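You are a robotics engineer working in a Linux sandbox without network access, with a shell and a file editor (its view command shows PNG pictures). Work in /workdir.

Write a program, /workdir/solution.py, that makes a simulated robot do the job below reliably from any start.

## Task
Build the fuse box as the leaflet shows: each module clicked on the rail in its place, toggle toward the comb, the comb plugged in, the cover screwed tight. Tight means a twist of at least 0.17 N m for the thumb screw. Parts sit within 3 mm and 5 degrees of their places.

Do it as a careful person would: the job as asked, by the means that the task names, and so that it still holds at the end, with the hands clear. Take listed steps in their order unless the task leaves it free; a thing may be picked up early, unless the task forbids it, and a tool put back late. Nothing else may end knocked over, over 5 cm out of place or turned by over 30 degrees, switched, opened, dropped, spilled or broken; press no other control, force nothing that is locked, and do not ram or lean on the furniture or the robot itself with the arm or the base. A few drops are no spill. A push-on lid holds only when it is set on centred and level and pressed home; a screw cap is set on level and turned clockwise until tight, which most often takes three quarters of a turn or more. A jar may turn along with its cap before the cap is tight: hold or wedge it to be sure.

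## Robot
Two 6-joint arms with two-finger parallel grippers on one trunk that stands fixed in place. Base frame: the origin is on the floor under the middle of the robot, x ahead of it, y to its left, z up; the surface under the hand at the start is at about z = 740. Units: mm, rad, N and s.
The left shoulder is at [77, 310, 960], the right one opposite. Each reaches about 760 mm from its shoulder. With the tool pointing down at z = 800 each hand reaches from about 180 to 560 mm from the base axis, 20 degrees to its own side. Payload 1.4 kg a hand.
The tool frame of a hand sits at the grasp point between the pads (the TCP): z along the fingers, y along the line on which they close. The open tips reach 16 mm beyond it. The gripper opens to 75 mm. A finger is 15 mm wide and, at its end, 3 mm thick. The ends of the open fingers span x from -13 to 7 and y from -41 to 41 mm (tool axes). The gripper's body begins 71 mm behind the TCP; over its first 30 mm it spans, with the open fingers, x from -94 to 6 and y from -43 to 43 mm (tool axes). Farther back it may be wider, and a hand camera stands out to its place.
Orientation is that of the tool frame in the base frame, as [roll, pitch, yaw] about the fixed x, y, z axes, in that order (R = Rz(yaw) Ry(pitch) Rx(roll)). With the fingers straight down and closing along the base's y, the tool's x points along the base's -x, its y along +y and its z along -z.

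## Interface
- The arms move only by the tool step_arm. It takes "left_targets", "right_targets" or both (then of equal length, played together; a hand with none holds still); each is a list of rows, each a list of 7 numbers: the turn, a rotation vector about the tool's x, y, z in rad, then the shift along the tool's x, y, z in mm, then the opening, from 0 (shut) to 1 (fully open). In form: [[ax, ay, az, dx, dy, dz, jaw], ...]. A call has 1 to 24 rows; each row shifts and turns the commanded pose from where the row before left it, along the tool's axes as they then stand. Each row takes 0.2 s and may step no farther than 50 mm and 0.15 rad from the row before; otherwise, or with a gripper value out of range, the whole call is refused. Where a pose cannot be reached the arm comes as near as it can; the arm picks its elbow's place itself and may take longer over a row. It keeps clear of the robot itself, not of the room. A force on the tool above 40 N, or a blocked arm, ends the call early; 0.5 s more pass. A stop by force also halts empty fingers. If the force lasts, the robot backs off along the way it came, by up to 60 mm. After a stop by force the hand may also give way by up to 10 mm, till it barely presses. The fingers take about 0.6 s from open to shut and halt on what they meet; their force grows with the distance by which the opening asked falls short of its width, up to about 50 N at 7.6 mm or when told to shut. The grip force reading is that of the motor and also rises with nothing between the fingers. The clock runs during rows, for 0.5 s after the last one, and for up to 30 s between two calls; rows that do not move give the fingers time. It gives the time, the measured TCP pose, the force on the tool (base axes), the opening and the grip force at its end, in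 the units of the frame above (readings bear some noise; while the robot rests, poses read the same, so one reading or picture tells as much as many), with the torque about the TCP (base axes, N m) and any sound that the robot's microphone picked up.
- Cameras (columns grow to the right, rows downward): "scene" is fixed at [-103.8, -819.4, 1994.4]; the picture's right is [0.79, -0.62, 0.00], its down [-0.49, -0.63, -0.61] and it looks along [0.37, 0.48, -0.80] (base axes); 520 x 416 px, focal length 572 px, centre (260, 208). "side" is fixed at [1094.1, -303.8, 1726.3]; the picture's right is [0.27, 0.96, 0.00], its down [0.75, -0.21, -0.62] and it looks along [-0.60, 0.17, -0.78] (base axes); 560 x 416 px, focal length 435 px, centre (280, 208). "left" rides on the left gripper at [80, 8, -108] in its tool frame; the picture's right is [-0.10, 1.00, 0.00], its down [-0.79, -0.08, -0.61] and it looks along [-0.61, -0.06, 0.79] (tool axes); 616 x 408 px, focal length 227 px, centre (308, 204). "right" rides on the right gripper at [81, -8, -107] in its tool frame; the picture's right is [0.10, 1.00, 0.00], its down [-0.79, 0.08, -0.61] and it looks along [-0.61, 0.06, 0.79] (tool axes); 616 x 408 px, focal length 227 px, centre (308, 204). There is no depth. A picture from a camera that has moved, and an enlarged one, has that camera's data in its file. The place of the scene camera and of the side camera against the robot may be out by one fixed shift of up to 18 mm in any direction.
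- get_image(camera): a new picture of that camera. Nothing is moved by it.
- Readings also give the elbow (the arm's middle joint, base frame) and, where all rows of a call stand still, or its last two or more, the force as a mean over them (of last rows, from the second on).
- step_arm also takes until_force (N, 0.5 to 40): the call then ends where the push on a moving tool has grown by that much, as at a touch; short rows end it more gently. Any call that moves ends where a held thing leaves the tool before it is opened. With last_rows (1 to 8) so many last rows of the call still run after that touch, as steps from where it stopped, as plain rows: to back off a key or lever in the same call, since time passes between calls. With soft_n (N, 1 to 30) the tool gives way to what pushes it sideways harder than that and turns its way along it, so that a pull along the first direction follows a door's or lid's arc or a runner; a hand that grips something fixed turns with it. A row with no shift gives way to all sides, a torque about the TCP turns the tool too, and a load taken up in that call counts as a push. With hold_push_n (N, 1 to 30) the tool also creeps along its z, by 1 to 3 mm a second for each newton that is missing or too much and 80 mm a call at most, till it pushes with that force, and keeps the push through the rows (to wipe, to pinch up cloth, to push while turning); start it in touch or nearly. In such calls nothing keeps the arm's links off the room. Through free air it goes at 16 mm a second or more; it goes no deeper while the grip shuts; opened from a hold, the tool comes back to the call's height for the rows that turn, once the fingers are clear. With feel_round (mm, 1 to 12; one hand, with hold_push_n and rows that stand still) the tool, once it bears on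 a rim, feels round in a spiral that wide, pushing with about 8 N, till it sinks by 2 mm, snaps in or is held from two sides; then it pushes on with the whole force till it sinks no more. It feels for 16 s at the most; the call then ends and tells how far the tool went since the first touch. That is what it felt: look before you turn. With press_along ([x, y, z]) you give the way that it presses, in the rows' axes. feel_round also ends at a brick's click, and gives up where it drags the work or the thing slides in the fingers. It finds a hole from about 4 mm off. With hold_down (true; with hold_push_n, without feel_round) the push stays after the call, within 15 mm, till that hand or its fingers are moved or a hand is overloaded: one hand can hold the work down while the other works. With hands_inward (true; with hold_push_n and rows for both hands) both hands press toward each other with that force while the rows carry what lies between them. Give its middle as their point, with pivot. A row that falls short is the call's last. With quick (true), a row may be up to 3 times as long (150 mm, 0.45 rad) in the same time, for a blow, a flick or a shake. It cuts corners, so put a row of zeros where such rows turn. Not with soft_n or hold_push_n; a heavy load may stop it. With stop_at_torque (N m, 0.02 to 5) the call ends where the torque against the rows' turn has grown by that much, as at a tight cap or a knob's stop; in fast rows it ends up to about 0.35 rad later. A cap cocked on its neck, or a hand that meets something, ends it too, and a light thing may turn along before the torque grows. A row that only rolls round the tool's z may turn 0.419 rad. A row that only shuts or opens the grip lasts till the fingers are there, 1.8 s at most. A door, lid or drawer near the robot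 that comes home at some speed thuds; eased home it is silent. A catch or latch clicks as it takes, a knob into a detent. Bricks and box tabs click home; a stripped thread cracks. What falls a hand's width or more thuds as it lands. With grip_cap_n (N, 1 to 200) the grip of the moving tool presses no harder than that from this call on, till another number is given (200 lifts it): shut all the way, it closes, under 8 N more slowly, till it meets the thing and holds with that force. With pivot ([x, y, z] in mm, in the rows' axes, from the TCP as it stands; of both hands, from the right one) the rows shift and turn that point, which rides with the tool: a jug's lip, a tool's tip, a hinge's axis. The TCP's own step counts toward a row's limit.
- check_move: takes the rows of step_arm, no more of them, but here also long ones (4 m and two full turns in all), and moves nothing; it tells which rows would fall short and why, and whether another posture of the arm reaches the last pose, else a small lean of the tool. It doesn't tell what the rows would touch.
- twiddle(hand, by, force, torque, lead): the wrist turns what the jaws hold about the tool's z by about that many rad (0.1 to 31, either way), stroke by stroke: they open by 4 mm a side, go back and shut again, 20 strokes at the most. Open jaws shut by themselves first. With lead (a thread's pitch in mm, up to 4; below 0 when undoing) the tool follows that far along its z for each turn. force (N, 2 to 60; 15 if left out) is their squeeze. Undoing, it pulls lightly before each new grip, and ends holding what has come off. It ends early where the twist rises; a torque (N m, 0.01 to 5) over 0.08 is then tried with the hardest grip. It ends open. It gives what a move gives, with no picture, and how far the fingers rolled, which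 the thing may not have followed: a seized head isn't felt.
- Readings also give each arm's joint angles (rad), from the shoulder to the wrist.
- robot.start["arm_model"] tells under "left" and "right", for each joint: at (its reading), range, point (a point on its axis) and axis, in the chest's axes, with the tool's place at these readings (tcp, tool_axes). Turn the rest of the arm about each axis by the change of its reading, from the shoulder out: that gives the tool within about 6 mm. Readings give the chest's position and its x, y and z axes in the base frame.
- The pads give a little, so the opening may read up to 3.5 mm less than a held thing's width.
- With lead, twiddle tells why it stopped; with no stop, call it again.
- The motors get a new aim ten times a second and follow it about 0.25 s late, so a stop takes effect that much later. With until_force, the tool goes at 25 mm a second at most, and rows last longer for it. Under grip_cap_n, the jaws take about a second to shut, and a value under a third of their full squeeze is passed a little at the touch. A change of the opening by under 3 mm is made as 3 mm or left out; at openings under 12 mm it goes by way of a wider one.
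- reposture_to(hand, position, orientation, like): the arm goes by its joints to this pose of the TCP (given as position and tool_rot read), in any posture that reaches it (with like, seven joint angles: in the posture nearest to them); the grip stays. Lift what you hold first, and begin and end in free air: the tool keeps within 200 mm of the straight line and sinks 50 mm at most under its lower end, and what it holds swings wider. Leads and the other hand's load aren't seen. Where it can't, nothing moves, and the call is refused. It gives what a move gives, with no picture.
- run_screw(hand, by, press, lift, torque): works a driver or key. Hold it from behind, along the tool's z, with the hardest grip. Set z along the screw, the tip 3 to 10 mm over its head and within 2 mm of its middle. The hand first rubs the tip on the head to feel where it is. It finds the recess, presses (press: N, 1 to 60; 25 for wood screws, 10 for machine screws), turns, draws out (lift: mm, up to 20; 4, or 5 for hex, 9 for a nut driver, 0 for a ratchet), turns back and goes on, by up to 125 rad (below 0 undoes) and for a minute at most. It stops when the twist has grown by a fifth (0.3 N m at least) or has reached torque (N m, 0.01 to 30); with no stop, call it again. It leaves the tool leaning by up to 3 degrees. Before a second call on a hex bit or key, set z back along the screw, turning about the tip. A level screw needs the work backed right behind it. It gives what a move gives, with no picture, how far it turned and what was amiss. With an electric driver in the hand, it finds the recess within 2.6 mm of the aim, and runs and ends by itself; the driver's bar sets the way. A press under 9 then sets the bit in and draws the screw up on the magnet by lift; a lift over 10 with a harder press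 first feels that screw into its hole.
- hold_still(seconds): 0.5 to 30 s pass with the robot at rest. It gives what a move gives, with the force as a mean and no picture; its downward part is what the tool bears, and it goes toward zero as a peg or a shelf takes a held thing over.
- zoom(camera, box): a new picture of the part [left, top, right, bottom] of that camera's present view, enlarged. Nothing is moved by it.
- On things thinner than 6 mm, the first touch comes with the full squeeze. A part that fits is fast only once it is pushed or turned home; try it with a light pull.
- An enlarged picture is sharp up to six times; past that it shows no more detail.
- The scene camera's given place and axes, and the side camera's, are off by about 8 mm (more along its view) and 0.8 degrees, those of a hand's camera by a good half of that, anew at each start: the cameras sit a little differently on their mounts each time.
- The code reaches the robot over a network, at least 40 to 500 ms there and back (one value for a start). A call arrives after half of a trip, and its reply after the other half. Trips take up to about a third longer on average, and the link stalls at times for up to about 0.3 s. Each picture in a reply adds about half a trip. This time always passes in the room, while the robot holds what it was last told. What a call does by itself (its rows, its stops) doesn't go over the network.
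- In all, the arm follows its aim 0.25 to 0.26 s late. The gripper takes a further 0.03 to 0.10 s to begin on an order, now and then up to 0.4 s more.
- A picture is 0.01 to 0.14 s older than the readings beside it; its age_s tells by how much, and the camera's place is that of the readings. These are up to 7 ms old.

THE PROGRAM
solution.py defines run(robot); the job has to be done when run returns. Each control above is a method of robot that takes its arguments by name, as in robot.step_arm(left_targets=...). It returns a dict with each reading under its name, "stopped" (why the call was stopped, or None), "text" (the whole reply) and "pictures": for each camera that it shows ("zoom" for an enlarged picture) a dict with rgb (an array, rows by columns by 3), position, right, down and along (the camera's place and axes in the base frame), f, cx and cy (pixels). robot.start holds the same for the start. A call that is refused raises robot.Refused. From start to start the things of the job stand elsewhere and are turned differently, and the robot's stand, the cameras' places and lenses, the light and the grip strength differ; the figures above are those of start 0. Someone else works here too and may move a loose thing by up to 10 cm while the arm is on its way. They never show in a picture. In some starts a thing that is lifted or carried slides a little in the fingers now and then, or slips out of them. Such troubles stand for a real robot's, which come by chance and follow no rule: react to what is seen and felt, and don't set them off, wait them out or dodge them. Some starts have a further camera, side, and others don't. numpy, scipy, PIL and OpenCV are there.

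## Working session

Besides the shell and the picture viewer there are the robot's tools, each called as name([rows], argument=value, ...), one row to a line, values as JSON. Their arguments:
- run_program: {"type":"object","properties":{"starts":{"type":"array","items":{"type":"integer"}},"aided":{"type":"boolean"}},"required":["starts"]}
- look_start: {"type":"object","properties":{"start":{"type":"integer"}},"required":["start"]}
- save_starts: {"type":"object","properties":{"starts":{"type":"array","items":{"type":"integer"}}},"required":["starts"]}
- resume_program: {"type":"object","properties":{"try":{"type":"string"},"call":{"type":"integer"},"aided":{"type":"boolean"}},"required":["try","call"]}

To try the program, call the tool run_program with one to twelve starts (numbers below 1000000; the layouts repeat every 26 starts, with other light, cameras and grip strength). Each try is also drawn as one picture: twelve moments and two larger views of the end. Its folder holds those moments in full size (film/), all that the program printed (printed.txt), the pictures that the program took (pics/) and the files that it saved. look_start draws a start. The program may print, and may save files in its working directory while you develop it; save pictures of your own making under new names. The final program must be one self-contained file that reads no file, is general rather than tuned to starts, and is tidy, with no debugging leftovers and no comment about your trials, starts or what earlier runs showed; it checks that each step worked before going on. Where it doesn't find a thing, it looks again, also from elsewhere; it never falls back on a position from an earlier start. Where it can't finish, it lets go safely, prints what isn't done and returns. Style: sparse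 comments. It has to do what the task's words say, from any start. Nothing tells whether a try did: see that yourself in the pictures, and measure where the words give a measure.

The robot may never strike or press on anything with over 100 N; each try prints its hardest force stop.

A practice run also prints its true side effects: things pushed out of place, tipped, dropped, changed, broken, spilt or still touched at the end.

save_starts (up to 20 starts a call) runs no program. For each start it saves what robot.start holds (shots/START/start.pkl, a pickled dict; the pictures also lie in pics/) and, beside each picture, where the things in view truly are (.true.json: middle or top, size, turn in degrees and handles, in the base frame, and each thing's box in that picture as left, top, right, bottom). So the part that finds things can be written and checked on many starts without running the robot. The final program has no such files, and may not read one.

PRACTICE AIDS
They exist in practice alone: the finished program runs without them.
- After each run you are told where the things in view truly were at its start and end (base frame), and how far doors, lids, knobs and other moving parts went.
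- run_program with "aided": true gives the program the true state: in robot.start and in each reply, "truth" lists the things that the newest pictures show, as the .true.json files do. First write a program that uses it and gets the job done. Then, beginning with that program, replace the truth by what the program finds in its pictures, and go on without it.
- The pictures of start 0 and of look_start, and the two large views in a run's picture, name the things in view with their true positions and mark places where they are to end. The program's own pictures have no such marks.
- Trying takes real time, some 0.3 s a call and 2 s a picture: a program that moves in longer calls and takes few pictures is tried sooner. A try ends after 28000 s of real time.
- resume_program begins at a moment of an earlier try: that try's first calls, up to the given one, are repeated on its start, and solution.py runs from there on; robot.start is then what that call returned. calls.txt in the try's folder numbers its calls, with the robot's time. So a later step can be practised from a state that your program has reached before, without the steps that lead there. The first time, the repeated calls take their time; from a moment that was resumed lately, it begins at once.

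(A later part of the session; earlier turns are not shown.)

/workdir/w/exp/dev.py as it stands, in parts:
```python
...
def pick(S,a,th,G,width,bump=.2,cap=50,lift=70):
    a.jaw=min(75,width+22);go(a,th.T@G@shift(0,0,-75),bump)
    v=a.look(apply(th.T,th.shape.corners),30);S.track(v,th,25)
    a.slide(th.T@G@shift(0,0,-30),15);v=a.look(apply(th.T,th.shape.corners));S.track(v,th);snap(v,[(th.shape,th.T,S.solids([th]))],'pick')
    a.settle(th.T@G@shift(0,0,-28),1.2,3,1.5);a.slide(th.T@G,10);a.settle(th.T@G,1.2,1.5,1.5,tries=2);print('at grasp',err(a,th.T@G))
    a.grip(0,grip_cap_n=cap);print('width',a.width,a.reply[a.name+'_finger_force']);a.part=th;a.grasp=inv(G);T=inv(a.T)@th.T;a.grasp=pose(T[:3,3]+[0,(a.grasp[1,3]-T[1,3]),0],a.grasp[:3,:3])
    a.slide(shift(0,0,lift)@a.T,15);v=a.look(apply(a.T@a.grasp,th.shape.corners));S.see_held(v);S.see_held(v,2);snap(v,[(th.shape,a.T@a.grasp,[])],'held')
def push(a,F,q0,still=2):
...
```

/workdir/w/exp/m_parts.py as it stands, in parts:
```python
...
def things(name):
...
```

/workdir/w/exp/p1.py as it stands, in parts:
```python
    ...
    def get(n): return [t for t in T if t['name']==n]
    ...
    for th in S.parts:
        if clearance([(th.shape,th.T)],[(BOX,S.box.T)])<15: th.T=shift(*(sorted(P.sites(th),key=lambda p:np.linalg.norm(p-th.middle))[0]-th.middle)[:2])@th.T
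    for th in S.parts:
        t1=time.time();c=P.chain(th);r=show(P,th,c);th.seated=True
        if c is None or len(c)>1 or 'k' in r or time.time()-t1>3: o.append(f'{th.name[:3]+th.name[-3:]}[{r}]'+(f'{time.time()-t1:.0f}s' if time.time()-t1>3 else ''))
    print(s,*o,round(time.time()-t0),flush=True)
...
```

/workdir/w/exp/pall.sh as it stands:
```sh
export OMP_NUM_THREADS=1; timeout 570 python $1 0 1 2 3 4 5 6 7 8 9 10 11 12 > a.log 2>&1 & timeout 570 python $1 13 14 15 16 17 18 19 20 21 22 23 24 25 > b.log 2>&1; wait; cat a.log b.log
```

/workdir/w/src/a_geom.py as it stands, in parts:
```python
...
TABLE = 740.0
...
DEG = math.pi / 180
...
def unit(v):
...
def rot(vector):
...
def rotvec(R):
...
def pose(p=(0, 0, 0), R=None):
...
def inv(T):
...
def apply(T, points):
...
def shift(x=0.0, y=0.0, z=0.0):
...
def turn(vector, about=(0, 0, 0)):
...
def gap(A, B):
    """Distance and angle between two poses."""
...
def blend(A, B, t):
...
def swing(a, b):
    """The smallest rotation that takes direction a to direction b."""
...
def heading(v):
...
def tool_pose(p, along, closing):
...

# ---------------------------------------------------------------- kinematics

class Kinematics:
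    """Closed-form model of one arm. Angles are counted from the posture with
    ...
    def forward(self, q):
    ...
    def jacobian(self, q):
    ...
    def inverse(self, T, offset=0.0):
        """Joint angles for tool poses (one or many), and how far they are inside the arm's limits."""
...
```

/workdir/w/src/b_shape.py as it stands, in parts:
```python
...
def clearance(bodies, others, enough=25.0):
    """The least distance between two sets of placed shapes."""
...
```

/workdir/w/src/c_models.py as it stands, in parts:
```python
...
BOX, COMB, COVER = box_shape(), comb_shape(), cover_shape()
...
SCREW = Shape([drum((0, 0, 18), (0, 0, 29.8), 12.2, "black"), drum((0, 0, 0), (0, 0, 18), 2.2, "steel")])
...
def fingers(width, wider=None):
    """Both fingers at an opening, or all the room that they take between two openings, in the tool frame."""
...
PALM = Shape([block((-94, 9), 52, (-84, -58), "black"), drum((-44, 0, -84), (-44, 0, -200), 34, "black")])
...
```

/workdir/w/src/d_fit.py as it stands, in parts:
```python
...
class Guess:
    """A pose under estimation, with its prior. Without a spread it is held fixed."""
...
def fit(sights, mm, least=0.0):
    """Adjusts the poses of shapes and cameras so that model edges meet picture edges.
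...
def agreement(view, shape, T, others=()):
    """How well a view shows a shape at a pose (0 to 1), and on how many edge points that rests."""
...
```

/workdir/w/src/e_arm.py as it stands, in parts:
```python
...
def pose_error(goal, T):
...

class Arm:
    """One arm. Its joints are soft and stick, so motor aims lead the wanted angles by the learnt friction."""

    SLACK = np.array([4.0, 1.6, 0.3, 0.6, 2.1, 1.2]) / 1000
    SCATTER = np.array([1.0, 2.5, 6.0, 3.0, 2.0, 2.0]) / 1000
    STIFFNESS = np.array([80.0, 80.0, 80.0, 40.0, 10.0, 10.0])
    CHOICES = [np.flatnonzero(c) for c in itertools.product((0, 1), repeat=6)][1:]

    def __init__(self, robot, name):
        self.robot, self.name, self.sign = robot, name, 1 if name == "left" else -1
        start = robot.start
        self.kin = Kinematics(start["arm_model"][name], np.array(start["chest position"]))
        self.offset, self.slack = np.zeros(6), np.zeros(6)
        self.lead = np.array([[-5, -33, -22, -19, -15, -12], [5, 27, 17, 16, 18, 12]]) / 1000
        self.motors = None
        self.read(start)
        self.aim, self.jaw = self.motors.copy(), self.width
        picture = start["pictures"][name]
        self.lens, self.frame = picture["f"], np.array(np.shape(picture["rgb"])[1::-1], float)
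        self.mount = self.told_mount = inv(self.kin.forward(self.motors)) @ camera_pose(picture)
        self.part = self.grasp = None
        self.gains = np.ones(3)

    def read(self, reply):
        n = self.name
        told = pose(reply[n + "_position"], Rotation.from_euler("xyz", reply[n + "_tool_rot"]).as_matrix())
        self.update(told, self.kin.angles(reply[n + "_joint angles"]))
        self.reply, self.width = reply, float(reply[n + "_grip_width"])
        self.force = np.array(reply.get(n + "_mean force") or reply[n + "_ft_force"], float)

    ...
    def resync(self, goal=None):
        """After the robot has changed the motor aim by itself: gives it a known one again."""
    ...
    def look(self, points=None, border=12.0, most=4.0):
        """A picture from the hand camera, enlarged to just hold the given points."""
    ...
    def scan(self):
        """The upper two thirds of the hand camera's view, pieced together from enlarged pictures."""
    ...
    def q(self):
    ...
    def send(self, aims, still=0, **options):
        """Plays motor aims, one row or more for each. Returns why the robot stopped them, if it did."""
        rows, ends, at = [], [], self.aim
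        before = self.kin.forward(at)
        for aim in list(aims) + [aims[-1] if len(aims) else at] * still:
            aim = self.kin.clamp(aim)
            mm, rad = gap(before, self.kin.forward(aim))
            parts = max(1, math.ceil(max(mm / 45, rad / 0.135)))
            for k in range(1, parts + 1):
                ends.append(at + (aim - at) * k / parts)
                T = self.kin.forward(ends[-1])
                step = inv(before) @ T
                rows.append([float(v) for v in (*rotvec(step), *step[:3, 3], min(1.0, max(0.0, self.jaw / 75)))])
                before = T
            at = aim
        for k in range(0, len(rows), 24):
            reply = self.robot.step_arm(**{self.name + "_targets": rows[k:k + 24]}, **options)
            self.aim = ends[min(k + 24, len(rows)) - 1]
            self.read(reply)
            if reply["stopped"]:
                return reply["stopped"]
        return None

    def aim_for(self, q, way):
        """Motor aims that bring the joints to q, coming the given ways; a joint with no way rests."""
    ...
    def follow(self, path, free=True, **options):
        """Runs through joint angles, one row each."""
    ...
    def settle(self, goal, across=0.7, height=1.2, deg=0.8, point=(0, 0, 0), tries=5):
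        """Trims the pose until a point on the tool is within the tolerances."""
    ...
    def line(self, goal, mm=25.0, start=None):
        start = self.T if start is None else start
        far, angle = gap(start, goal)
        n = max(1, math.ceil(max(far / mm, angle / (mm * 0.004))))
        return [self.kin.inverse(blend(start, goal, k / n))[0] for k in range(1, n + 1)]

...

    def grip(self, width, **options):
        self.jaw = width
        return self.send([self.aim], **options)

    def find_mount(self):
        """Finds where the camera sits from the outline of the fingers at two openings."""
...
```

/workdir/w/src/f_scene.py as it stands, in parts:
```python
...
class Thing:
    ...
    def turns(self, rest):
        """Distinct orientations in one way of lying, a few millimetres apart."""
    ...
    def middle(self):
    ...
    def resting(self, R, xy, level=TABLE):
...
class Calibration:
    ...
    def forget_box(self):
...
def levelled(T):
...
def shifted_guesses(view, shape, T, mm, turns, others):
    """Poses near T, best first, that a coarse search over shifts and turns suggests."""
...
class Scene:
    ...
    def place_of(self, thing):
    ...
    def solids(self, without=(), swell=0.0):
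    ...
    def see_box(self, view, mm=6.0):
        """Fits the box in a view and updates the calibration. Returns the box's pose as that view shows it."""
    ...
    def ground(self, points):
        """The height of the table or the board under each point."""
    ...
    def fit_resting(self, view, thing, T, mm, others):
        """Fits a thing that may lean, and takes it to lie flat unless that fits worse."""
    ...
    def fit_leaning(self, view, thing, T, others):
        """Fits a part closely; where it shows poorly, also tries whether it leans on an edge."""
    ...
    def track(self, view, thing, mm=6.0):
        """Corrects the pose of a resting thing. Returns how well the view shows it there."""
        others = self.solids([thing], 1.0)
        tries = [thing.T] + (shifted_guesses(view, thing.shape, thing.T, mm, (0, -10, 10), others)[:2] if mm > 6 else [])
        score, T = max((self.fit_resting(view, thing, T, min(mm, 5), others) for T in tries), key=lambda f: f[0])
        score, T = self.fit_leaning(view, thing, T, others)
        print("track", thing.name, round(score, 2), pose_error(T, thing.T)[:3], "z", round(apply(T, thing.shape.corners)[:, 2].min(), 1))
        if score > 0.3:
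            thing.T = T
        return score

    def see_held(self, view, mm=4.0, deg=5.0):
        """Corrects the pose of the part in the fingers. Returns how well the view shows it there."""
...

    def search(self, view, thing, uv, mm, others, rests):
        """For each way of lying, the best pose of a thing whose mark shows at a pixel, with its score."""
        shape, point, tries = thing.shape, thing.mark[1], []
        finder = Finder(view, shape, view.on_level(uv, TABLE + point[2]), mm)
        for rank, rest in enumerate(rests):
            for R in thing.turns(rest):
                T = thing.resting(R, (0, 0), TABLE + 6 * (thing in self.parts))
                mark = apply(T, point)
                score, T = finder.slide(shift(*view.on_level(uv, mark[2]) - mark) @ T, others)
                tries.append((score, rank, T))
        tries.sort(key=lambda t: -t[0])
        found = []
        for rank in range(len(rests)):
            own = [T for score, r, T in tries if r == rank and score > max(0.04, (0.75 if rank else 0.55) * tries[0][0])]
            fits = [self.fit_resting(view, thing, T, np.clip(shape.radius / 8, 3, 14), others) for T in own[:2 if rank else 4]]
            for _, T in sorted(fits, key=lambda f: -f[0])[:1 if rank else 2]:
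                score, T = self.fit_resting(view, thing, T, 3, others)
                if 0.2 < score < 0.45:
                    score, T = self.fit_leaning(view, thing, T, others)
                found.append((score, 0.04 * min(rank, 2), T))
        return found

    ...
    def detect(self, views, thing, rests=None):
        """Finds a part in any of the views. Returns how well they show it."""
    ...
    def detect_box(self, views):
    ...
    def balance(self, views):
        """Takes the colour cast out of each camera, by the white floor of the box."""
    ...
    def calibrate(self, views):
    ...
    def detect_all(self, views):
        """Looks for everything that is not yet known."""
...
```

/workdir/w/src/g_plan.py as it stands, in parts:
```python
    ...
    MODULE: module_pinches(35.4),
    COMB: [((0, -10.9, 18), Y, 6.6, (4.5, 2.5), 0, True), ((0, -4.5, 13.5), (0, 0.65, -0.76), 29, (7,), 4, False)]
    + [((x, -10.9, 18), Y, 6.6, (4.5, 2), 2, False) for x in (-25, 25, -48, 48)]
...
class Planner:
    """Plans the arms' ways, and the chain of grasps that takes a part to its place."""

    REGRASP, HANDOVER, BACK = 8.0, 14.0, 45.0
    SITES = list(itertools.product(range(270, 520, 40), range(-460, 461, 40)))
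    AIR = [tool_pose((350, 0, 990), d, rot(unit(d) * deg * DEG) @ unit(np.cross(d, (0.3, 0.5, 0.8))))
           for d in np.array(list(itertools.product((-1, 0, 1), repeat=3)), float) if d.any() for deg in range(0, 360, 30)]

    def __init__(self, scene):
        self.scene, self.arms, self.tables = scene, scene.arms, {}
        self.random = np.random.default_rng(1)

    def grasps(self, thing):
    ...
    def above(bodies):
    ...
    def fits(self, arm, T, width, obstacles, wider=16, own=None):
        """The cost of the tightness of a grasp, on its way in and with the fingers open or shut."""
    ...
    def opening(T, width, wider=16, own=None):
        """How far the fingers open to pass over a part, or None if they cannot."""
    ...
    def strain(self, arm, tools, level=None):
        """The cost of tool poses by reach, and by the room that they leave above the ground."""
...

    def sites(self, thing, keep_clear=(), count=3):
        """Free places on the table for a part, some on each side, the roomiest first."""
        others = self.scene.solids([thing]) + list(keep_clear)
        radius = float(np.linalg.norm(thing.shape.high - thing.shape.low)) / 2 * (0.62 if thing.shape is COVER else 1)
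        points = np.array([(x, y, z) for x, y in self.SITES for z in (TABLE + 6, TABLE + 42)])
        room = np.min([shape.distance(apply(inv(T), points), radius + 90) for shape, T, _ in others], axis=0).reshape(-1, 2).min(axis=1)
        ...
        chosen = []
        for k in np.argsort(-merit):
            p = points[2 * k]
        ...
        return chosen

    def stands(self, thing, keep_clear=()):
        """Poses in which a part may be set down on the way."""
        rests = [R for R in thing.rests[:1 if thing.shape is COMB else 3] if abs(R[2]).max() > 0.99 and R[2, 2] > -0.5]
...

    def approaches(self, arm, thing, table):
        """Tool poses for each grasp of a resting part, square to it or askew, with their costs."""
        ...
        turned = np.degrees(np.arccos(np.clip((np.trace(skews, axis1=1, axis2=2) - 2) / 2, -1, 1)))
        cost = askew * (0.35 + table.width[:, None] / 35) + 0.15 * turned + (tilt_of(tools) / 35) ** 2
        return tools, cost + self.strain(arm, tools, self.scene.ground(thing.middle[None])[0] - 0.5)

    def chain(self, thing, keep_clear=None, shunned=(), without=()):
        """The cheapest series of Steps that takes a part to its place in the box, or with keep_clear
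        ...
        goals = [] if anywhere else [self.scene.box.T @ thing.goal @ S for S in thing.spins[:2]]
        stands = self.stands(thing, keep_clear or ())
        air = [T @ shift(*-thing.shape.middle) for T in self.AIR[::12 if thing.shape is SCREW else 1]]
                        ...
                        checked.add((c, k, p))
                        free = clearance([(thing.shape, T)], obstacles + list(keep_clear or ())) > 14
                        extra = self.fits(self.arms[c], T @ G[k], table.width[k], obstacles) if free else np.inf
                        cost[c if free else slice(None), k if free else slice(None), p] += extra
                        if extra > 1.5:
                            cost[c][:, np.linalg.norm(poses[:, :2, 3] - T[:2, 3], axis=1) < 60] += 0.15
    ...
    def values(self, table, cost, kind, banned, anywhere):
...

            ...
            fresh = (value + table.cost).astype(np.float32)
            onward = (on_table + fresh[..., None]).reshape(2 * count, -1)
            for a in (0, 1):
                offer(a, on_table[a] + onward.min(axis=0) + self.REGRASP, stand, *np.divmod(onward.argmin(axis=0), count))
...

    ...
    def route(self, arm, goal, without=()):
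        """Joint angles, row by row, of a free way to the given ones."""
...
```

```bash
cd /workdir/w/src; python - <<'EOF'
s=open('a_geom.py').read()
s=s.replace('''# ---------------------------------------------------------------- kinematics
''','''def pointing(p, facing, tilt, roll):
    """The tool pointing down, rolled, and then tilted toward a heading (degrees)."""
    R = rot(Z * facing * DEG) @ rot(-Y * tilt * DEG) @ rot(Z * roll * DEG)
    return pose(p, R @ Kinematics.DOWN)


# ---------------------------------------------------------------- kinematics
''')
open('a_geom.py','w').write(s)

s=open('e_arm.py').read()
s=s.replace('''class Arm:''','''class Trouble(Exception):
    """A step did not work."""


class Arm:''')
s=s.replace("self.part = self.grasp = None","self.part = self.grasp = self.pinch = None\n        self.held_width, self.heard = 0.0, \"\"")
s=s.replace('''        self.force = np.array(''','''        self.heard += "".join(line for line in reply.get("text", "").splitlines() if line.startswith("heard"))
        self.force = np.array(''')
s=s.replace('''            if reply["stopped"]:
                return reply["stopped"]''','''            if reply["stopped"]:
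                print("STOP", self.name, reply["stopped"])
                self.resync()
                return reply["stopped"]''')
s=s.replace("return [self.kin.inverse(blend(start, goal, k / n))[0] for k in range(1, n + 1)]","return [self.kin.reach(blend(start, goal, k / n), self.offset) for k in range(1, n + 1)]")
s=s.replace('''    def grip(self, width, **options):''','''    def push(self, force, base):
        """Leans on something with a force (base axes), on top of the given motor aims."""
        return self.send([base + self.kin.jacobian(self.q)[:3].T @ force / self.STIFFNESS / 800], still=2)

    def relax(self):
        self.send([self.aim_for(self.q, np.zeros(6))], still=1)

    def grip(self, width, **options):''')
open('e_arm.py','w').write(s)

s=open('g_plan.py').read()
s=s.replace("(4.5, 2.5), 0, True)","(4.5, 2), 0, True), ((0, -10.9, 20), Y, 6.6, (1.5,), 2.5, False)")
a=s.index('    def sites(self');b=s.index('    def approaches(self')
s=s[:a]+'''    def crowd(self, thing, keep_clear):
        """What a part must not be set down on or near. The cover may rest on a board."""
        return self.scene.solids([thing] + self.scene.boards * (thing is self.scene.cover)) + list(keep_clear or ())

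    def stands(self, thing, keep_clear):
        """Poses in which a part may be set down: the roomiest places on either side, in all turns."""
        scene, shape, others = self.scene, thing.shape, self.crowd(thing, keep_clear)
        radius = np.sort(shape.high - shape.low)[1:].mean() / 2
        points = np.array([(x, y, z) for x, y in self.SITES for z in (TABLE + 6, TABLE + 42)])
        room = np.min([s.distance(apply(inv(T), points), radius + 90) for s, T, _ in others], axis=0).reshape(-1, 2).min(axis=1)
        merit = np.where(room > radius + 14, room - 0.25 * np.abs(points[::2, 0] - 340) - 0.05 * np.abs(points[::2, 1]), -np.inf)
        sites, out = [], []
        for k in np.argsort(-merit)[:np.isfinite(merit).sum()]:
            near = [q for q in sites if (q[1] > 0) == (points[2 * k, 1] > 0)]
            if len(near) < 2 + 2 * (shape is COVER) and all(np.linalg.norm(points[2 * k] - q) > 70 for q in near):
                sites.append(points[2 * k])
        rests = [R for R in thing.rests[:1 if shape is COMB else 3] if abs(R[2]).max() > 0.99 and (R[2, 2] > -0.5 or shape is SCREW)]
        for p, R, deg in itertools.product(sites, rests, range(0, 20 if shape is SCREW else 360, 20)):
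            T = thing.resting(rot(Z * deg * DEG) @ R, p)
            T[2, 3] += scene.ground(apply(T, shape.skin)).max() - TABLE
            if clearance([(shape, T)], others, 15) > 14 and clearance([(shape, shift(z=2) @ T)], scene.solids(scene.parts), 2) > 0:
                out.append(T)
        return out

'''+s[b:]
s=s.replace("stands = self.stands(thing, keep_clear or ())","stands = self.stands(thing, keep_clear)")
s=s.replace('''                        free = clearance([(thing.shape, T)], obstacles + list(keep_clear or ())) > 14
                        extra = self.fits(self.arms[c], T @ G[k], table.width[k], obstacles) if free else np.inf
                        cost[c if free else slice(None), k if free else slice(None), p] += extra
''','''                        extra = self.fits(self.arms[c], T @ G[k], table.width[k], obstacles)
                        cost[c, k, p] += extra
''')
s=s.replace("SITES = list(itertools.product(range(270, 520, 40), range(-460, 461, 40)))","SITES = list(itertools.product(range(270, 560, 30), range(-480, 481, 30)))")
s=s.replace('''            onward = (on_table + fresh[..., None]).reshape(2 * count, -1)
''','''            onward = (on_table + fresh[..., None]).reshape(2 * count, len(stand))
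''')
s=s.replace("cost = askew * (0.35 + table.width[:, None] / 35)","cost = askew * (0.35 + table.width[:, None] / 30 + (thing.shape is SCREW))")
open('g_plan.py','w').write(s)
s=open('../exp/p1.py').read()
s=s.replace("th.T=shift(*(sorted(P.sites(th),key=lambda p:np.linalg.norm(p-th.middle))[0]-th.middle)[:2])@th.T","th.T=shift(*(sorted([Q[:3,3] for Q in P.stands(th,None)],key=lambda p:np.linalg.norm(p-th.middle))[0]-th.middle)[:2])@th.T")
s=s.replace("if c is None or len(c)>1 or 'k' in r or","if c is None or (th is S.cover and len(c)>1) or len(c)>2 and th is not S.module or")
open('../exp/p1.py','w').write(s)
EOF
cat > h_job.py <<'EOF'
from g_plan import *

# ---------------------------------------------------------------- moving parts about

class Handler:
    """Finds parts, and picks them up, sets them down and passes them from hand to hand."""

    GRIP = 48.0
    SCANS = ((-25, 270, 1000, 0, 45), (-5, 310, 1090, 20, 45), (30, 410, 1030, 15, 45), (-5, 380, 1040, 15, -45))
    MORE_SCANS = ((35, 300, 1030, 0, -30), (-45, 330, 1040, 10, -40), (-30, 450, 1020, 25, 0), (10, 470, 1020, 25, 0), (0, 220, 1030, 0, 0))

    def __init__(self, robot):
        self.scene = Scene(robot)
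        self.planner = Planner(self.scene)
        self.arms = self.scene.arms

    def other(self, arm):
        return self.arms[arm is self.arms[0]]

    def holder(self, thing):
        return next((arm for arm in self.arms if arm.part is thing), None)

    def check_hold(self, arm):
        if arm.part and arm.width < arm.held_width - 2.5:
            thing, arm.part.T = arm.part, arm.T @ arm.grasp
            arm.part = None
            raise Trouble(f"the {thing.name} slipped out of the fingers")

    def travel(self, arm, T, jaw=None, without=()):
        arm.jaw = arm.jaw if jaw is None else jaw
        path = self.planner.route(arm, arm.kin.reach(T, arm.offset), without)
        if path is None:
            raise Trouble("found no free way")
        stop = arm.follow(path)
        self.check_hold(arm)
        if stop:
            raise Trouble("the arm was stopped on its way")

    def slide(self, arm, T, mm=12.0):
        stop = arm.slide(T, mm)
        self.check_hold(arm)
        if stop:
            raise Trouble("the arm was stopped")

    def park(self, arm):
        T = pointing((240, arm.sign * 480, 1020), arm.sign * 45, 5, 0)
        if gap(arm.T, T)[0] > 40:
            self.travel(arm, T)

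    @staticmethod
    def vantage(arm, point, roll, distance, tilt=0):
        """A tool pose from which the hand camera looks at a point."""
        for tilt in range(tilt, 60, 2):
            T = pointing((0, 0, 0), heading(point - arm.kin.points[0]) / DEG, tilt, roll * arm.sign)
            T[:3, 3] = point - T[:3, :3] @ (unit((-0.35, 0, 1)) * distance + arm.mount[:3, 3])
            if arm.kin.inverse(T, arm.offset)[1] > 0.1:
                return T
        return pointing(arm.kin.points[0] + 260 * unit((point - arm.kin.points[0]) * [1, 1, 0]) + 110 * Z,
                        heading(point - arm.kin.points[0]) / DEG, 0, roll * arm.sign)

    def scans(self, places, arms=None):
        views = []
        for arm in arms or self.arms:
            self.park(self.other(arm))
            for facing, r, z, tilt, roll in places:
                p = arm.kin.points[0] * [1, 1, 0] + rot(Z * facing * arm.sign * DEG) @ (r, 0, z)
                self.travel(arm, pointing(p, facing * arm.sign, tilt, roll * arm.sign), 10)
                views.append(arm.scan())
        return views

    def survey(self):
        scene = self.scene
        for arm in self.arms:
            arm.find_mount()
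        views, close = self.scans(self.SCANS), []
        scene.detect_box(views)
        if scene.box.T is None:
            views += self.scans(self.MORE_SCANS)
            scene.detect_box(views)
        if scene.box.T is None:
            raise Trouble("the box was not found")
        for arm in self.arms[::-1]:
            self.park(self.other(arm))
            for roll, distance, tilt in ((-60, 280, 15), (0, 460, 20), (55, 280, 22)):
                self.travel(arm, self.vantage(arm, scene.box.middle, roll, distance, tilt))
                close.append(arm.look(apply(scene.box.T, BOX.corners), 45))
        scene.calibrate(close + views)
        scene.balance(close + views)
        scene.detect_all(views)
        if any(thing.T is None for thing in scene.parts):
            views += self.scans(self.MORE_SCANS)
            scene.calibrate(views)
            scene.detect_all(views)

    def find(self, thing):
        """Looks for a part around where it last was, and then everywhere."""
        scene, views = self.scene, []
        if thing.T is not None:
            near, thing.T = np.array([*thing.middle[:2], TABLE + 15]), None
            arm = self.arms[int(near[1] < 0)]
            self.park(self.other(arm))
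            for roll, distance in ((0, 340), (65, 330), (-65, 330)):
                self.travel(arm, self.vantage(arm, near, roll, distance), 10)
                views.append(arm.scan())
                thing.T = None
                if scene.detect(views, thing) > 0.38:
                    break
        for places in (self.SCANS, self.MORE_SCANS):
            if thing.T is None:
                views += self.scans(places)
                scene.detect(views, thing)
        if thing.T is None:
            raise Trouble(f"the {thing.name} was not found")

    def view_of(self, arm, thing, border=12.0):
        return arm.look(apply(self.scene.place_of(thing), thing.shape.corners), border)

    def pick(self, thing, step):
        """Picks a part up. Returns False, with the part untouched, where it does not lie as the step assumed."""
        scene, arm, table = self.scene, step.arm, self.planner.grasps(thing)
        planned, G, width = thing.T, inv(thing.T) @ step.tool, table.width[step.pinch]
        self.park(self.other(arm))
        self.travel(arm, step.tool @ shift(z=-75), self.planner.opening(step.tool, width, 16, (thing.shape, thing.T)))
        for border, mm, back in ((35, 25, 30), (12, 5, 26)):
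            if scene.track(self.view_of(arm, thing, border), thing, mm) < 0.3:
                self.slide(arm, shift(z=40) @ arm.T @ shift(z=-20))
                self.find(thing)
                return False
            thing.T = min((thing.T @ S for S in thing.spins), key=lambda T: gap(T, planned)[1])
            if thing.shape is SCREW:
                thing.T[:3, :3] = swing(planned[:3, 2], thing.T[:3, 2]) @ planned[:3, :3]
            far, angle = gap(thing.T @ G, step.tool)
            if far > 14 or angle > 12 * DEG:
                return False
            if border > 12:
                self.slide(arm, thing.T @ G @ shift(z=-back))
        goal = arm.kin.forward(arm.kin.reach(thing.T @ G, arm.offset))
        fine = min(1.2, (arm.jaw - width) / 7)
        arm.settle(goal @ shift(z=-26), fine, 3, 1.5)
        self.slide(arm, goal @ shift(z=-10), 6)
        arm.settle(goal @ shift(z=-10), fine, 2, 1.5, tries=2)
        self.slide(arm, goal, 4)
        arm.settle(goal, 1.2, 1.2, 1.5, tries=2)
        print("at grasp", pose_error(goal, arm.T) * [1, 1, 1, 57, 57, 57])
        self.close(arm, thing, step.pinch, thing.T)
        self.slide(arm, shift(z=15) @ arm.T, 5)
        self.slide(arm, shift(z=45) @ arm.T)
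        self.see_grip(arm)
        return True

    def close(self, arm, thing, pinch, T):
        """Shuts the fingers on a part at a pose, and takes the part to have lined up with them."""
        table, jaw = self.planner.grasps(thing), arm.jaw
        arm.grip(0, grip_cap_n=self.GRIP)
        print("closed", thing.name, arm.width, "of", table.width[pinch])
        if not max(0.8, table.width[pinch] - 4.5) < arm.width < table.width[pinch] + 7:
            arm.grip(jaw)
            self.slide(arm, arm.T @ shift(z=-45))
            raise Trouble(f"the fingers missed the {thing.name}")
        M, point = inv(arm.T) @ T, table.point[pinch]
        M = turn(rotvec(swing(M[:3, :3] @ table.G[pinch, :3, 1], Y)), apply(M, point)) @ M
        arm.part, arm.pinch, arm.held_width, arm.grasp = thing, pinch, arm.width, shift(y=-apply(M, point)[1]) @ M

    def see_grip(self, arm):
        view = self.view_of(arm, arm.part, 15)
        self.scene.see_held(view, 7, 10)
        return self.scene.see_held(view, 2.5)

    def lower(self, arm, goal, beyond, point=(0, 0, 0)):
        """Goes down to a tool pose and on until something bears the hand. Returns how far above the pose that is."""
        arm.settle(shift(z=7) @ goal, 0.8, 2, 1, point, tries=3)
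        for depth in np.arange(0, beyond + 1, 3.5):
            arm.follow(arm.line(shift(z=-depth) @ goal, 2.5, start=shift(z=min(7, 3.5 - depth) if depth else 7) @ goal), free=False)
            height = apply(arm.T, point)[2] - apply(goal, point)[2]
            if height > 3.5 - depth:
                break
        return height

    def release(self, arm, wider=14.0, back=45.0):
        thing = arm.part
        arm.relax()
        thing.T, arm.part = arm.T @ arm.grasp, None
        arm.grip(min(75, self.planner.grasps(thing).width[arm.pinch] + wider))
        arm.send([arm.aim], still=1)
        self.slide(arm, arm.T @ shift(z=-18), 5)
        self.slide(arm, arm.T @ shift(z=18 - back))

    def set_down(self, step):
        arm, thing = step.arm, step.arm.part
        self.park(self.other(arm))
        self.travel(arm, shift(z=35) @ step.end @ inv(arm.grasp))
        self.see_grip(arm)
        goal = step.end @ inv(arm.grasp)
        self.slide(arm, shift(z=9) @ goal, 8)
        print("set down", thing.name, round(self.lower(arm, goal, 18), 1), pose_error(goal, arm.T) * [1, 1, 1, 57, 57, 57])
        self.release(arm)
        if self.scene.track(self.view_of(arm, thing, 30), thing, 10) < 0.3:
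            self.find(thing)

    def hand_over(self, step, after):
        scene, giver, taker, thing = self.scene, step.arm, after.arm, step.arm.part
        table = self.planner.grasps(thing)
        self.park(taker)
        self.travel(giver, step.end @ inv(giver.grasp))
        self.see_grip(giver)
        T, G = giver.T @ giver.grasp, table.G[after.pinch]
        self.travel(taker, T @ G @ shift(z=-65), min(75, table.width[after.pinch] + 14))
        for mm, back in ((14, 28), (4, 24)):
            score, T = scene.see_offered(taker.look(apply(T, thing.shape.corners), mm + 10), giver, T, mm)
            if score < 0.25:
                self.slide(taker, taker.T @ shift(z=-40))
                raise Trouble(f"the {thing.name} was not seen in the other hand")
            self.slide(taker, T @ G @ shift(z=-back), 8)
        taker.settle(T @ G @ shift(z=-24), 1, 1, 1.2)
        self.slide(taker, T @ G, 4)
        taker.settle(T @ G, 0.8, 0.8, 1.2, tries=3)
        self.close(taker, thing, after.pinch, T)
        self.release(giver, 8)
        self.check_hold(taker)
        self.see_grip(taker)
        self.park(giver)

    def bring(self, thing, keep_clear=None):
        """Gets a part into a grip in which it can be fitted, or sets it down out of the way. Returns the last step."""
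        shunned = []
        for _ in range(12):
            if thing.T is None and not self.holder(thing):
                self.find(thing)
            steps = self.planner.chain(thing, keep_clear, shunned)
            print("chain", thing.name, steps and [(s.arm.name, self.planner.grasps(thing).width[s.pinch], s.kind) for s in steps])
            if steps is None:
                raise Trouble(f"found no way to handle the {thing.name}")
            step = steps[0]
            if not self.holder(thing):
                self.pick(thing, step)
            elif step.kind == "air":
                self.hand_over(step, steps[1])
            elif step.kind == "fit":
                return step
            else:
                self.set_down(step)
                if len(steps) == 1:
                    return step
        raise Trouble(f"could not get a good grip on the {thing.name}")


# ---------------------------------------------------------------- the job

class Job(Handler):
    WALL = np.array([0, -83.5, 35.0])

    def corridor(self, station):
        return [(BOX, blend(self.scene.box.T, station, t), 0) for t in np.linspace(0.15, 1, 8)]

    def blockers(self, station):
        return [t for t in self.scene.things[1:] if t.T is not None and not t.seated
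                and clearance([(t.shape, t.T)], self.corridor(station)) < (8 if t in self.scene.boards else 12)]

    def choose_station(self):
        """The place for the box within reach of both hands that needs the least cleared away."""
        def cost(station):
            blockers = self.blockers(station)
            return (sum(100 if t in self.scene.boards else 3 if t in self.scene.screws else 2 for t in blockers)
                    + abs(station[1, 3] - 20) / 25 + abs(station[0, 3] - 335) / 15)
        return min((pose((x, y, TABLE), rot(-Z * math.pi / 2)) for x in (320, 335, 350) for y in range(-40, 71, 10)), key=cost)

    def drag_box(self, station):
        scene, planner, box, options = self.scene, self.planner, self.scene.box, []
        way = [blend(box.T, station, t) for t in np.linspace(0, 1, 5)]
        for arm, tilt, lean, flip in itertools.product(self.arms, range(-45, 46, 5), (0, 5, 10, 15, 20), (1, -1)):
            G = turn(Y * tilt * DEG, self.WALL) @ turn(X * lean * DEG, self.WALL) @ tool_pose(self.WALL + 9 * Z, -Z, Y * flip)
            options.append((planner.strain(arm, np.array(way) @ G, TABLE + 17).max() + abs(tilt) / 30 + lean / 6, arm, G))
        for cost, arm, G in sorted(options, key=lambda o: o[0]):
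            obstacles = planner.obstacles(arm, [box], alone=True)
            if cost < np.inf and all(planner.fits(arm, T @ G, 3, obstacles + [(BOX, T)][:0], 24) < np.inf for T in way):
                break
        else:
            raise Trouble("found no way to take hold of the box")
        self.park(self.other(arm))
        self.travel(arm, box.T @ G @ shift(z=-70), 27)
        seen = scene.see_box(arm.look(), 12)
        if seen is None or gap(seen, way[0])[0] > 20:
            return
        self.slide(arm, seen @ G @ shift(z=-25))
        arm.settle(seen @ G @ shift(z=-25), 2, 3, 2)
        self.slide(arm, seen @ G, 6)
        arm.grip(0, grip_cap_n=35)
        print("box wall", arm.width)
        for T in way[1:]:
            if arm.follow(arm.line(T @ G, 15), free=False):
                break
        box.T = levelled(arm.T @ inv(G))
        scene.calibration.forget_box()
        arm.relax()
        arm.grip(27)
        self.slide(arm, arm.T @ shift(z=-40))
        self.slide(arm, shift(z=70) @ arm.T, 20)
        scene.see_box(arm.look(), 25)

    def station_box(self):
        """Draws the box to where the hands can work on it from straight above."""
        scene, station = self.scene, self.choose_station()
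        for _ in range(12):
            far, angle = gap(scene.box.T, station)
            print("box at", scene.box.T[:2, 3], heading(scene.box.T[:3, 0]) / DEG, "station", station[:2, 3])
            if far < 14 and angle < 6 * DEG:
                return
            blockers = [t for t in self.blockers(station) if t in scene.parts]
            if blockers:
                self.bring(blockers[0], self.corridor(station))
            else:
                self.drag_box(station)
        raise Trouble("the box could not be drawn near")
EOF
python - <<'EOF'
s=open('f_scene.py').read()
s=s.replace('''    def search(self, view, thing, uv''','''    def see_offered(self, view, giver, T, mm):
        """Fits the part that the other hand holds out. Returns the score and the pose."""
        shape, M = giver.part.shape, T @ inv(giver.grasp)
        hand = [(fingers(giver.width), M, 1.5), (PALM, M, 2.0)]
        found = []
        for guess in [T] + (shifted_guesses(view, shape, T, mm, (0,), hand) if mm > 6 else []):
            for reach in (min(mm, 8), 3):
                free = Guess(guess, 6, 2.5, shape.middle)
                fit([(view, shape, free, hand)], reach)
                guess, M = free.T, free.T @ inv(giver.grasp)
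                hand = [(fingers(giver.width), M, 1.5), (PALM, M, 2.0)]
            found.append((agreement(view, shape, guess, hand)[0], guess))
        score, seen = max(found, key=lambda f: f[0])
        print("offered", round(score, 2), pose_error(seen, T) * [1, 1, 1, 57, 57, 57])
        return score, seen

    def search(self, view, thing, uv''')
s=s.replace('''        score, T = self.fit_leaning(view, thing, T, others)
        print("track"''','''        score, T = self.fit_leaning(view, thing, T, others)
        if thing.twin is not None:
            twin_score, twin = self.fit_resting(view, thing, T @ thing.twin, 3, others)
            if twin_score > score + 0.025:
                score, T = twin_score, twin
        print("track"''')
open('f_scene.py','w').write(s)
EOF
cd ../exp; bash pall.sh p1.py
```

```text
Traceback (most recent call last):
  File "/workdir/w/exp/p1.py", line 32, in <module>
    S=world(s);P=Planner(S);P.tables=tables;y=S.box.T[1,3];S.box.T=pose([335,np.clip(y+100,0,30),740],rot(Z*-90*DEG));t0=time.time();o=[]
  File "/workdir/w/exp/p1.py", line 5, in world
    r=Fake();r.start=load(s);S=Scene(r);T=truth(s);rng=np.random.default_rng(seed)
                               ~~~~~^^^
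  File "/workdir/w/src/f_scene.py", line 110, in __init__
    self.arms = [Arm(robot, "left"), Arm(robot, "right")]
                 ~~~^^^^^^^^^^^^^^^
  File "/workdir/w/src/e_arm.py", line 29, in __init__
    self.read(start)
    ~~~~~~~~~^^^^^^^
  File "/workdir/w/src/e_arm.py", line 43, in read
    self.heard += "".join(line for line in reply.get("text", "").splitlines() if line.startswith("heard"))
    ^^^^^^^^^^
AttributeError: 'Arm' object has no attribute 'heard'. Did you mean: 'lead'?
Traceback (most recent call last):
  File "/workdir/w/exp/p1.py", line 32, in <module>
    S=world(s);P=Planner(S);P.tables=tables;y=S.box.T[1,3];S.box.T=pose([335,np.clip(y+100,0,30),740],rot(Z*-90*DEG));t0=time.time();o=[]
  File "/workdir/w/exp/p1.py", line 5, in world
    r=Fake();r.start=load(s);S=Scene(r);T=truth(s);rng=np.random.default_rng(seed)
                               ~~~~~^^^
  File "/workdir/w/src/f_scene.py", line 110, in __init__
    self.arms = [Arm(robot, "left"), Arm(robot, "right")]
                 ~~~^^^^^^^^^^^^^^^
  File "/workdir/w/src/e_arm.py", line 29, in __init__
    self.read(start)
    ~~~~~~~~~^^^^^^^
  File "/workdir/w/src/e_arm.py", line 43, in read
    self.heard += "".join(line for line in reply.get("text", "").splitlines() if line.startswith("heard"))
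    ^^^^^^^^^^
AttributeError: 'Arm' object has no attribute 'heard'. Did you mean: 'lead'?
```

```bash
cd /workdir/w; ls -la src exp; wc -l src/*.py
```

```text
exp:
total 66556
drwxr-xr-x 3 agent agent     4096 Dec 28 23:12 .
drwxr-xr-x 5 agent agent     4096 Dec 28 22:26 ..
drwxr-xr-x 2 agent agent     4096 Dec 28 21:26 __pycache__
-rw-r--r-- 1 agent agent      895 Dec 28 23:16 a.log
-rw-r--r-- 1 agent agent     1242 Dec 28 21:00 an1.py
-rw-r--r-- 1 agent agent      491 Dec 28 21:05 an2.py
-rw-r--r-- 1 agent agent      914 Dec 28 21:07 an3.py
-rw-r--r-- 1 agent agent     1684 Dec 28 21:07 an4.py
-rw-r--r-- 1 agent agent      365 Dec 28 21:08 an5.py
-rw-r--r-- 1 agent agent     1180 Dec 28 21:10 an6.py
-rw-r--r-- 1 agent agent     1448 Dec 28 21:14 an7.py
-rw-r--r-- 1 agent agent      453 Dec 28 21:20 an8.py
-rw-r--r-- 1 agent agent      895 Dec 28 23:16 b.log
-rw-r--r-- 1 agent agent     2843 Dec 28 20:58 base.py
-rw-r--r-- 1 agent agent 67851875 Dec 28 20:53 boxfit.pkl
-rw-r--r-- 1 agent agent    29721 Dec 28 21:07 cal2.pkl
-rw-r--r-- 1 agent agent    29721 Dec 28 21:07 cal21.pkl
-rw-r--r-- 1 agent agent     1492 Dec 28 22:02 cover_opt.py
-rw-r--r-- 1 agent agent     2682 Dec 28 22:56 det0.pkl
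-rw-r--r-- 1 agent agent     2682 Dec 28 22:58 det11.pkl
-rw-r--r-- 1 agent agent     2682 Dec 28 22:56 det13.pkl
-rw-r--r-- 1 agent agent     2682 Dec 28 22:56 det14.pkl
-rw-r--r-- 1 agent agent     2682 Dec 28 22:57 det17.pkl
-rw-r--r-- 1 agent agent     2682 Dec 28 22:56 det2.pkl
-rw-r--r-- 1 agent agent     2682 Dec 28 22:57 det20.pkl
-rw-r--r-- 1 agent agent     2682 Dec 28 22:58 det22.pkl
-rw-r--r-- 1 agent agent     2682 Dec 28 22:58 det25.pkl
-rw-r--r-- 1 agent agent     2682 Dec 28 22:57 det6.pkl
-rw-r--r-- 1 agent agent     2682 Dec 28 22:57 det7.pkl
-rw-r--r-- 1 agent agent     2682 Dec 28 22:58 det9.pkl
-rw-r--r-- 1 agent agent     5235 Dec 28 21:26 dev.py
-rw-r--r-- 1 agent agent     1857 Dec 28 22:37 dims.py
-rw-r--r-- 1 agent agent     2698 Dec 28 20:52 m_box.py
-rw-r--r-- 1 agent agent     1160 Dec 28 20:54 m_box2.py
-rw-r--r-- 1 agent agent     1702 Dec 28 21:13 m_fing.py
-rw-r--r-- 1 agent agent     4803 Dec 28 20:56 m_parts.py
-rw-r--r-- 1 agent agent     1070 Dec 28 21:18 maps.py
-rw-r--r-- 1 agent agent     1117 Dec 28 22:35 off.py
-rw-r--r-- 1 agent agent     2589 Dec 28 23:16 p1.py
-rw-r--r-- 1 agent agent     1166 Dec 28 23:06 p2.py
-rw-r--r-- 1 agent agent     1300 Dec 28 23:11 p3.py
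-rw-r--r-- 1 agent agent      189 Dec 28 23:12 pall.sh
-rw-r--r-- 1 agent agent      128 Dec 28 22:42 par.sh
-rw-r--r-- 1 agent agent      730 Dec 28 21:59 t1.py
-rw-r--r-- 1 agent agent      571 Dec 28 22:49 t10.py
-rw-r--r-- 1 agent agent     1335 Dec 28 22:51 t11.py
-rw-r--r-- 1 agent agent      644 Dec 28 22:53 t12.py
-rw-r--r-- 1 agent agent      764 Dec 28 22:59 t13.py
-rw-r--r-- 1 agent agent      739 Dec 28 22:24 t2.py
-rw-r--r-- 1 agent agent      491 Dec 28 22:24 t3.py
-rw-r--r-- 1 agent agent     1288 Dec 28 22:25 t4.py
-rw-r--r-- 1 agent agent      669 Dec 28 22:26 t5.py
-rw-r--r-- 1 agent agent     2074 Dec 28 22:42 t6.py
-rw-r--r-- 1 agent agent      676 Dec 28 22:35 t7.py
-rw-r--r-- 1 agent agent      459 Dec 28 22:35 t8.py
-rw-r--r-- 1 agent agent     1275 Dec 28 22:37 t9.py
-rw-r--r-- 1 agent agent     6388 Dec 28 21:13 viz.py

src:
total 128
drwxr-xr-x 3 agent agent  4096 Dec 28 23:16 .
drwxr-xr-x 5 agent agent  4096 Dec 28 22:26 ..
drwxr-xr-x 2 agent agent  4096 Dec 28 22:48 __pycache__
-rw-r--r-- 1 agent agent  6493 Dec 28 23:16 a_geom.py
-rw-r--r-- 1 agent agent  6822 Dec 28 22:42 b_shape.py
-rw-r--r-- 1 agent agent  5170 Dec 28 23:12 c_models.py
-rw-r--r-- 1 agent agent 16907 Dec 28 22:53 d_fit.py
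-rw-r--r-- 1 agent agent 10891 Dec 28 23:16 e_arm.py
-rw-r--r-- 1 agent agent 21522 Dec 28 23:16 f_scene.py
-rw-r--r-- 1 agent agent 19018 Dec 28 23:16 g_plan.py
-rw-r--r-- 1 agent agent 14772 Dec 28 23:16 h_job.py
   185 src/a_geom.py
   151 src/b_shape.py
    92 src/c_models.py
   335 src/d_fit.py
   228 src/e_arm.py
   399 src/f_scene.py
   329 src/g_plan.py
   313 src/h_job.py
  2032 total
```

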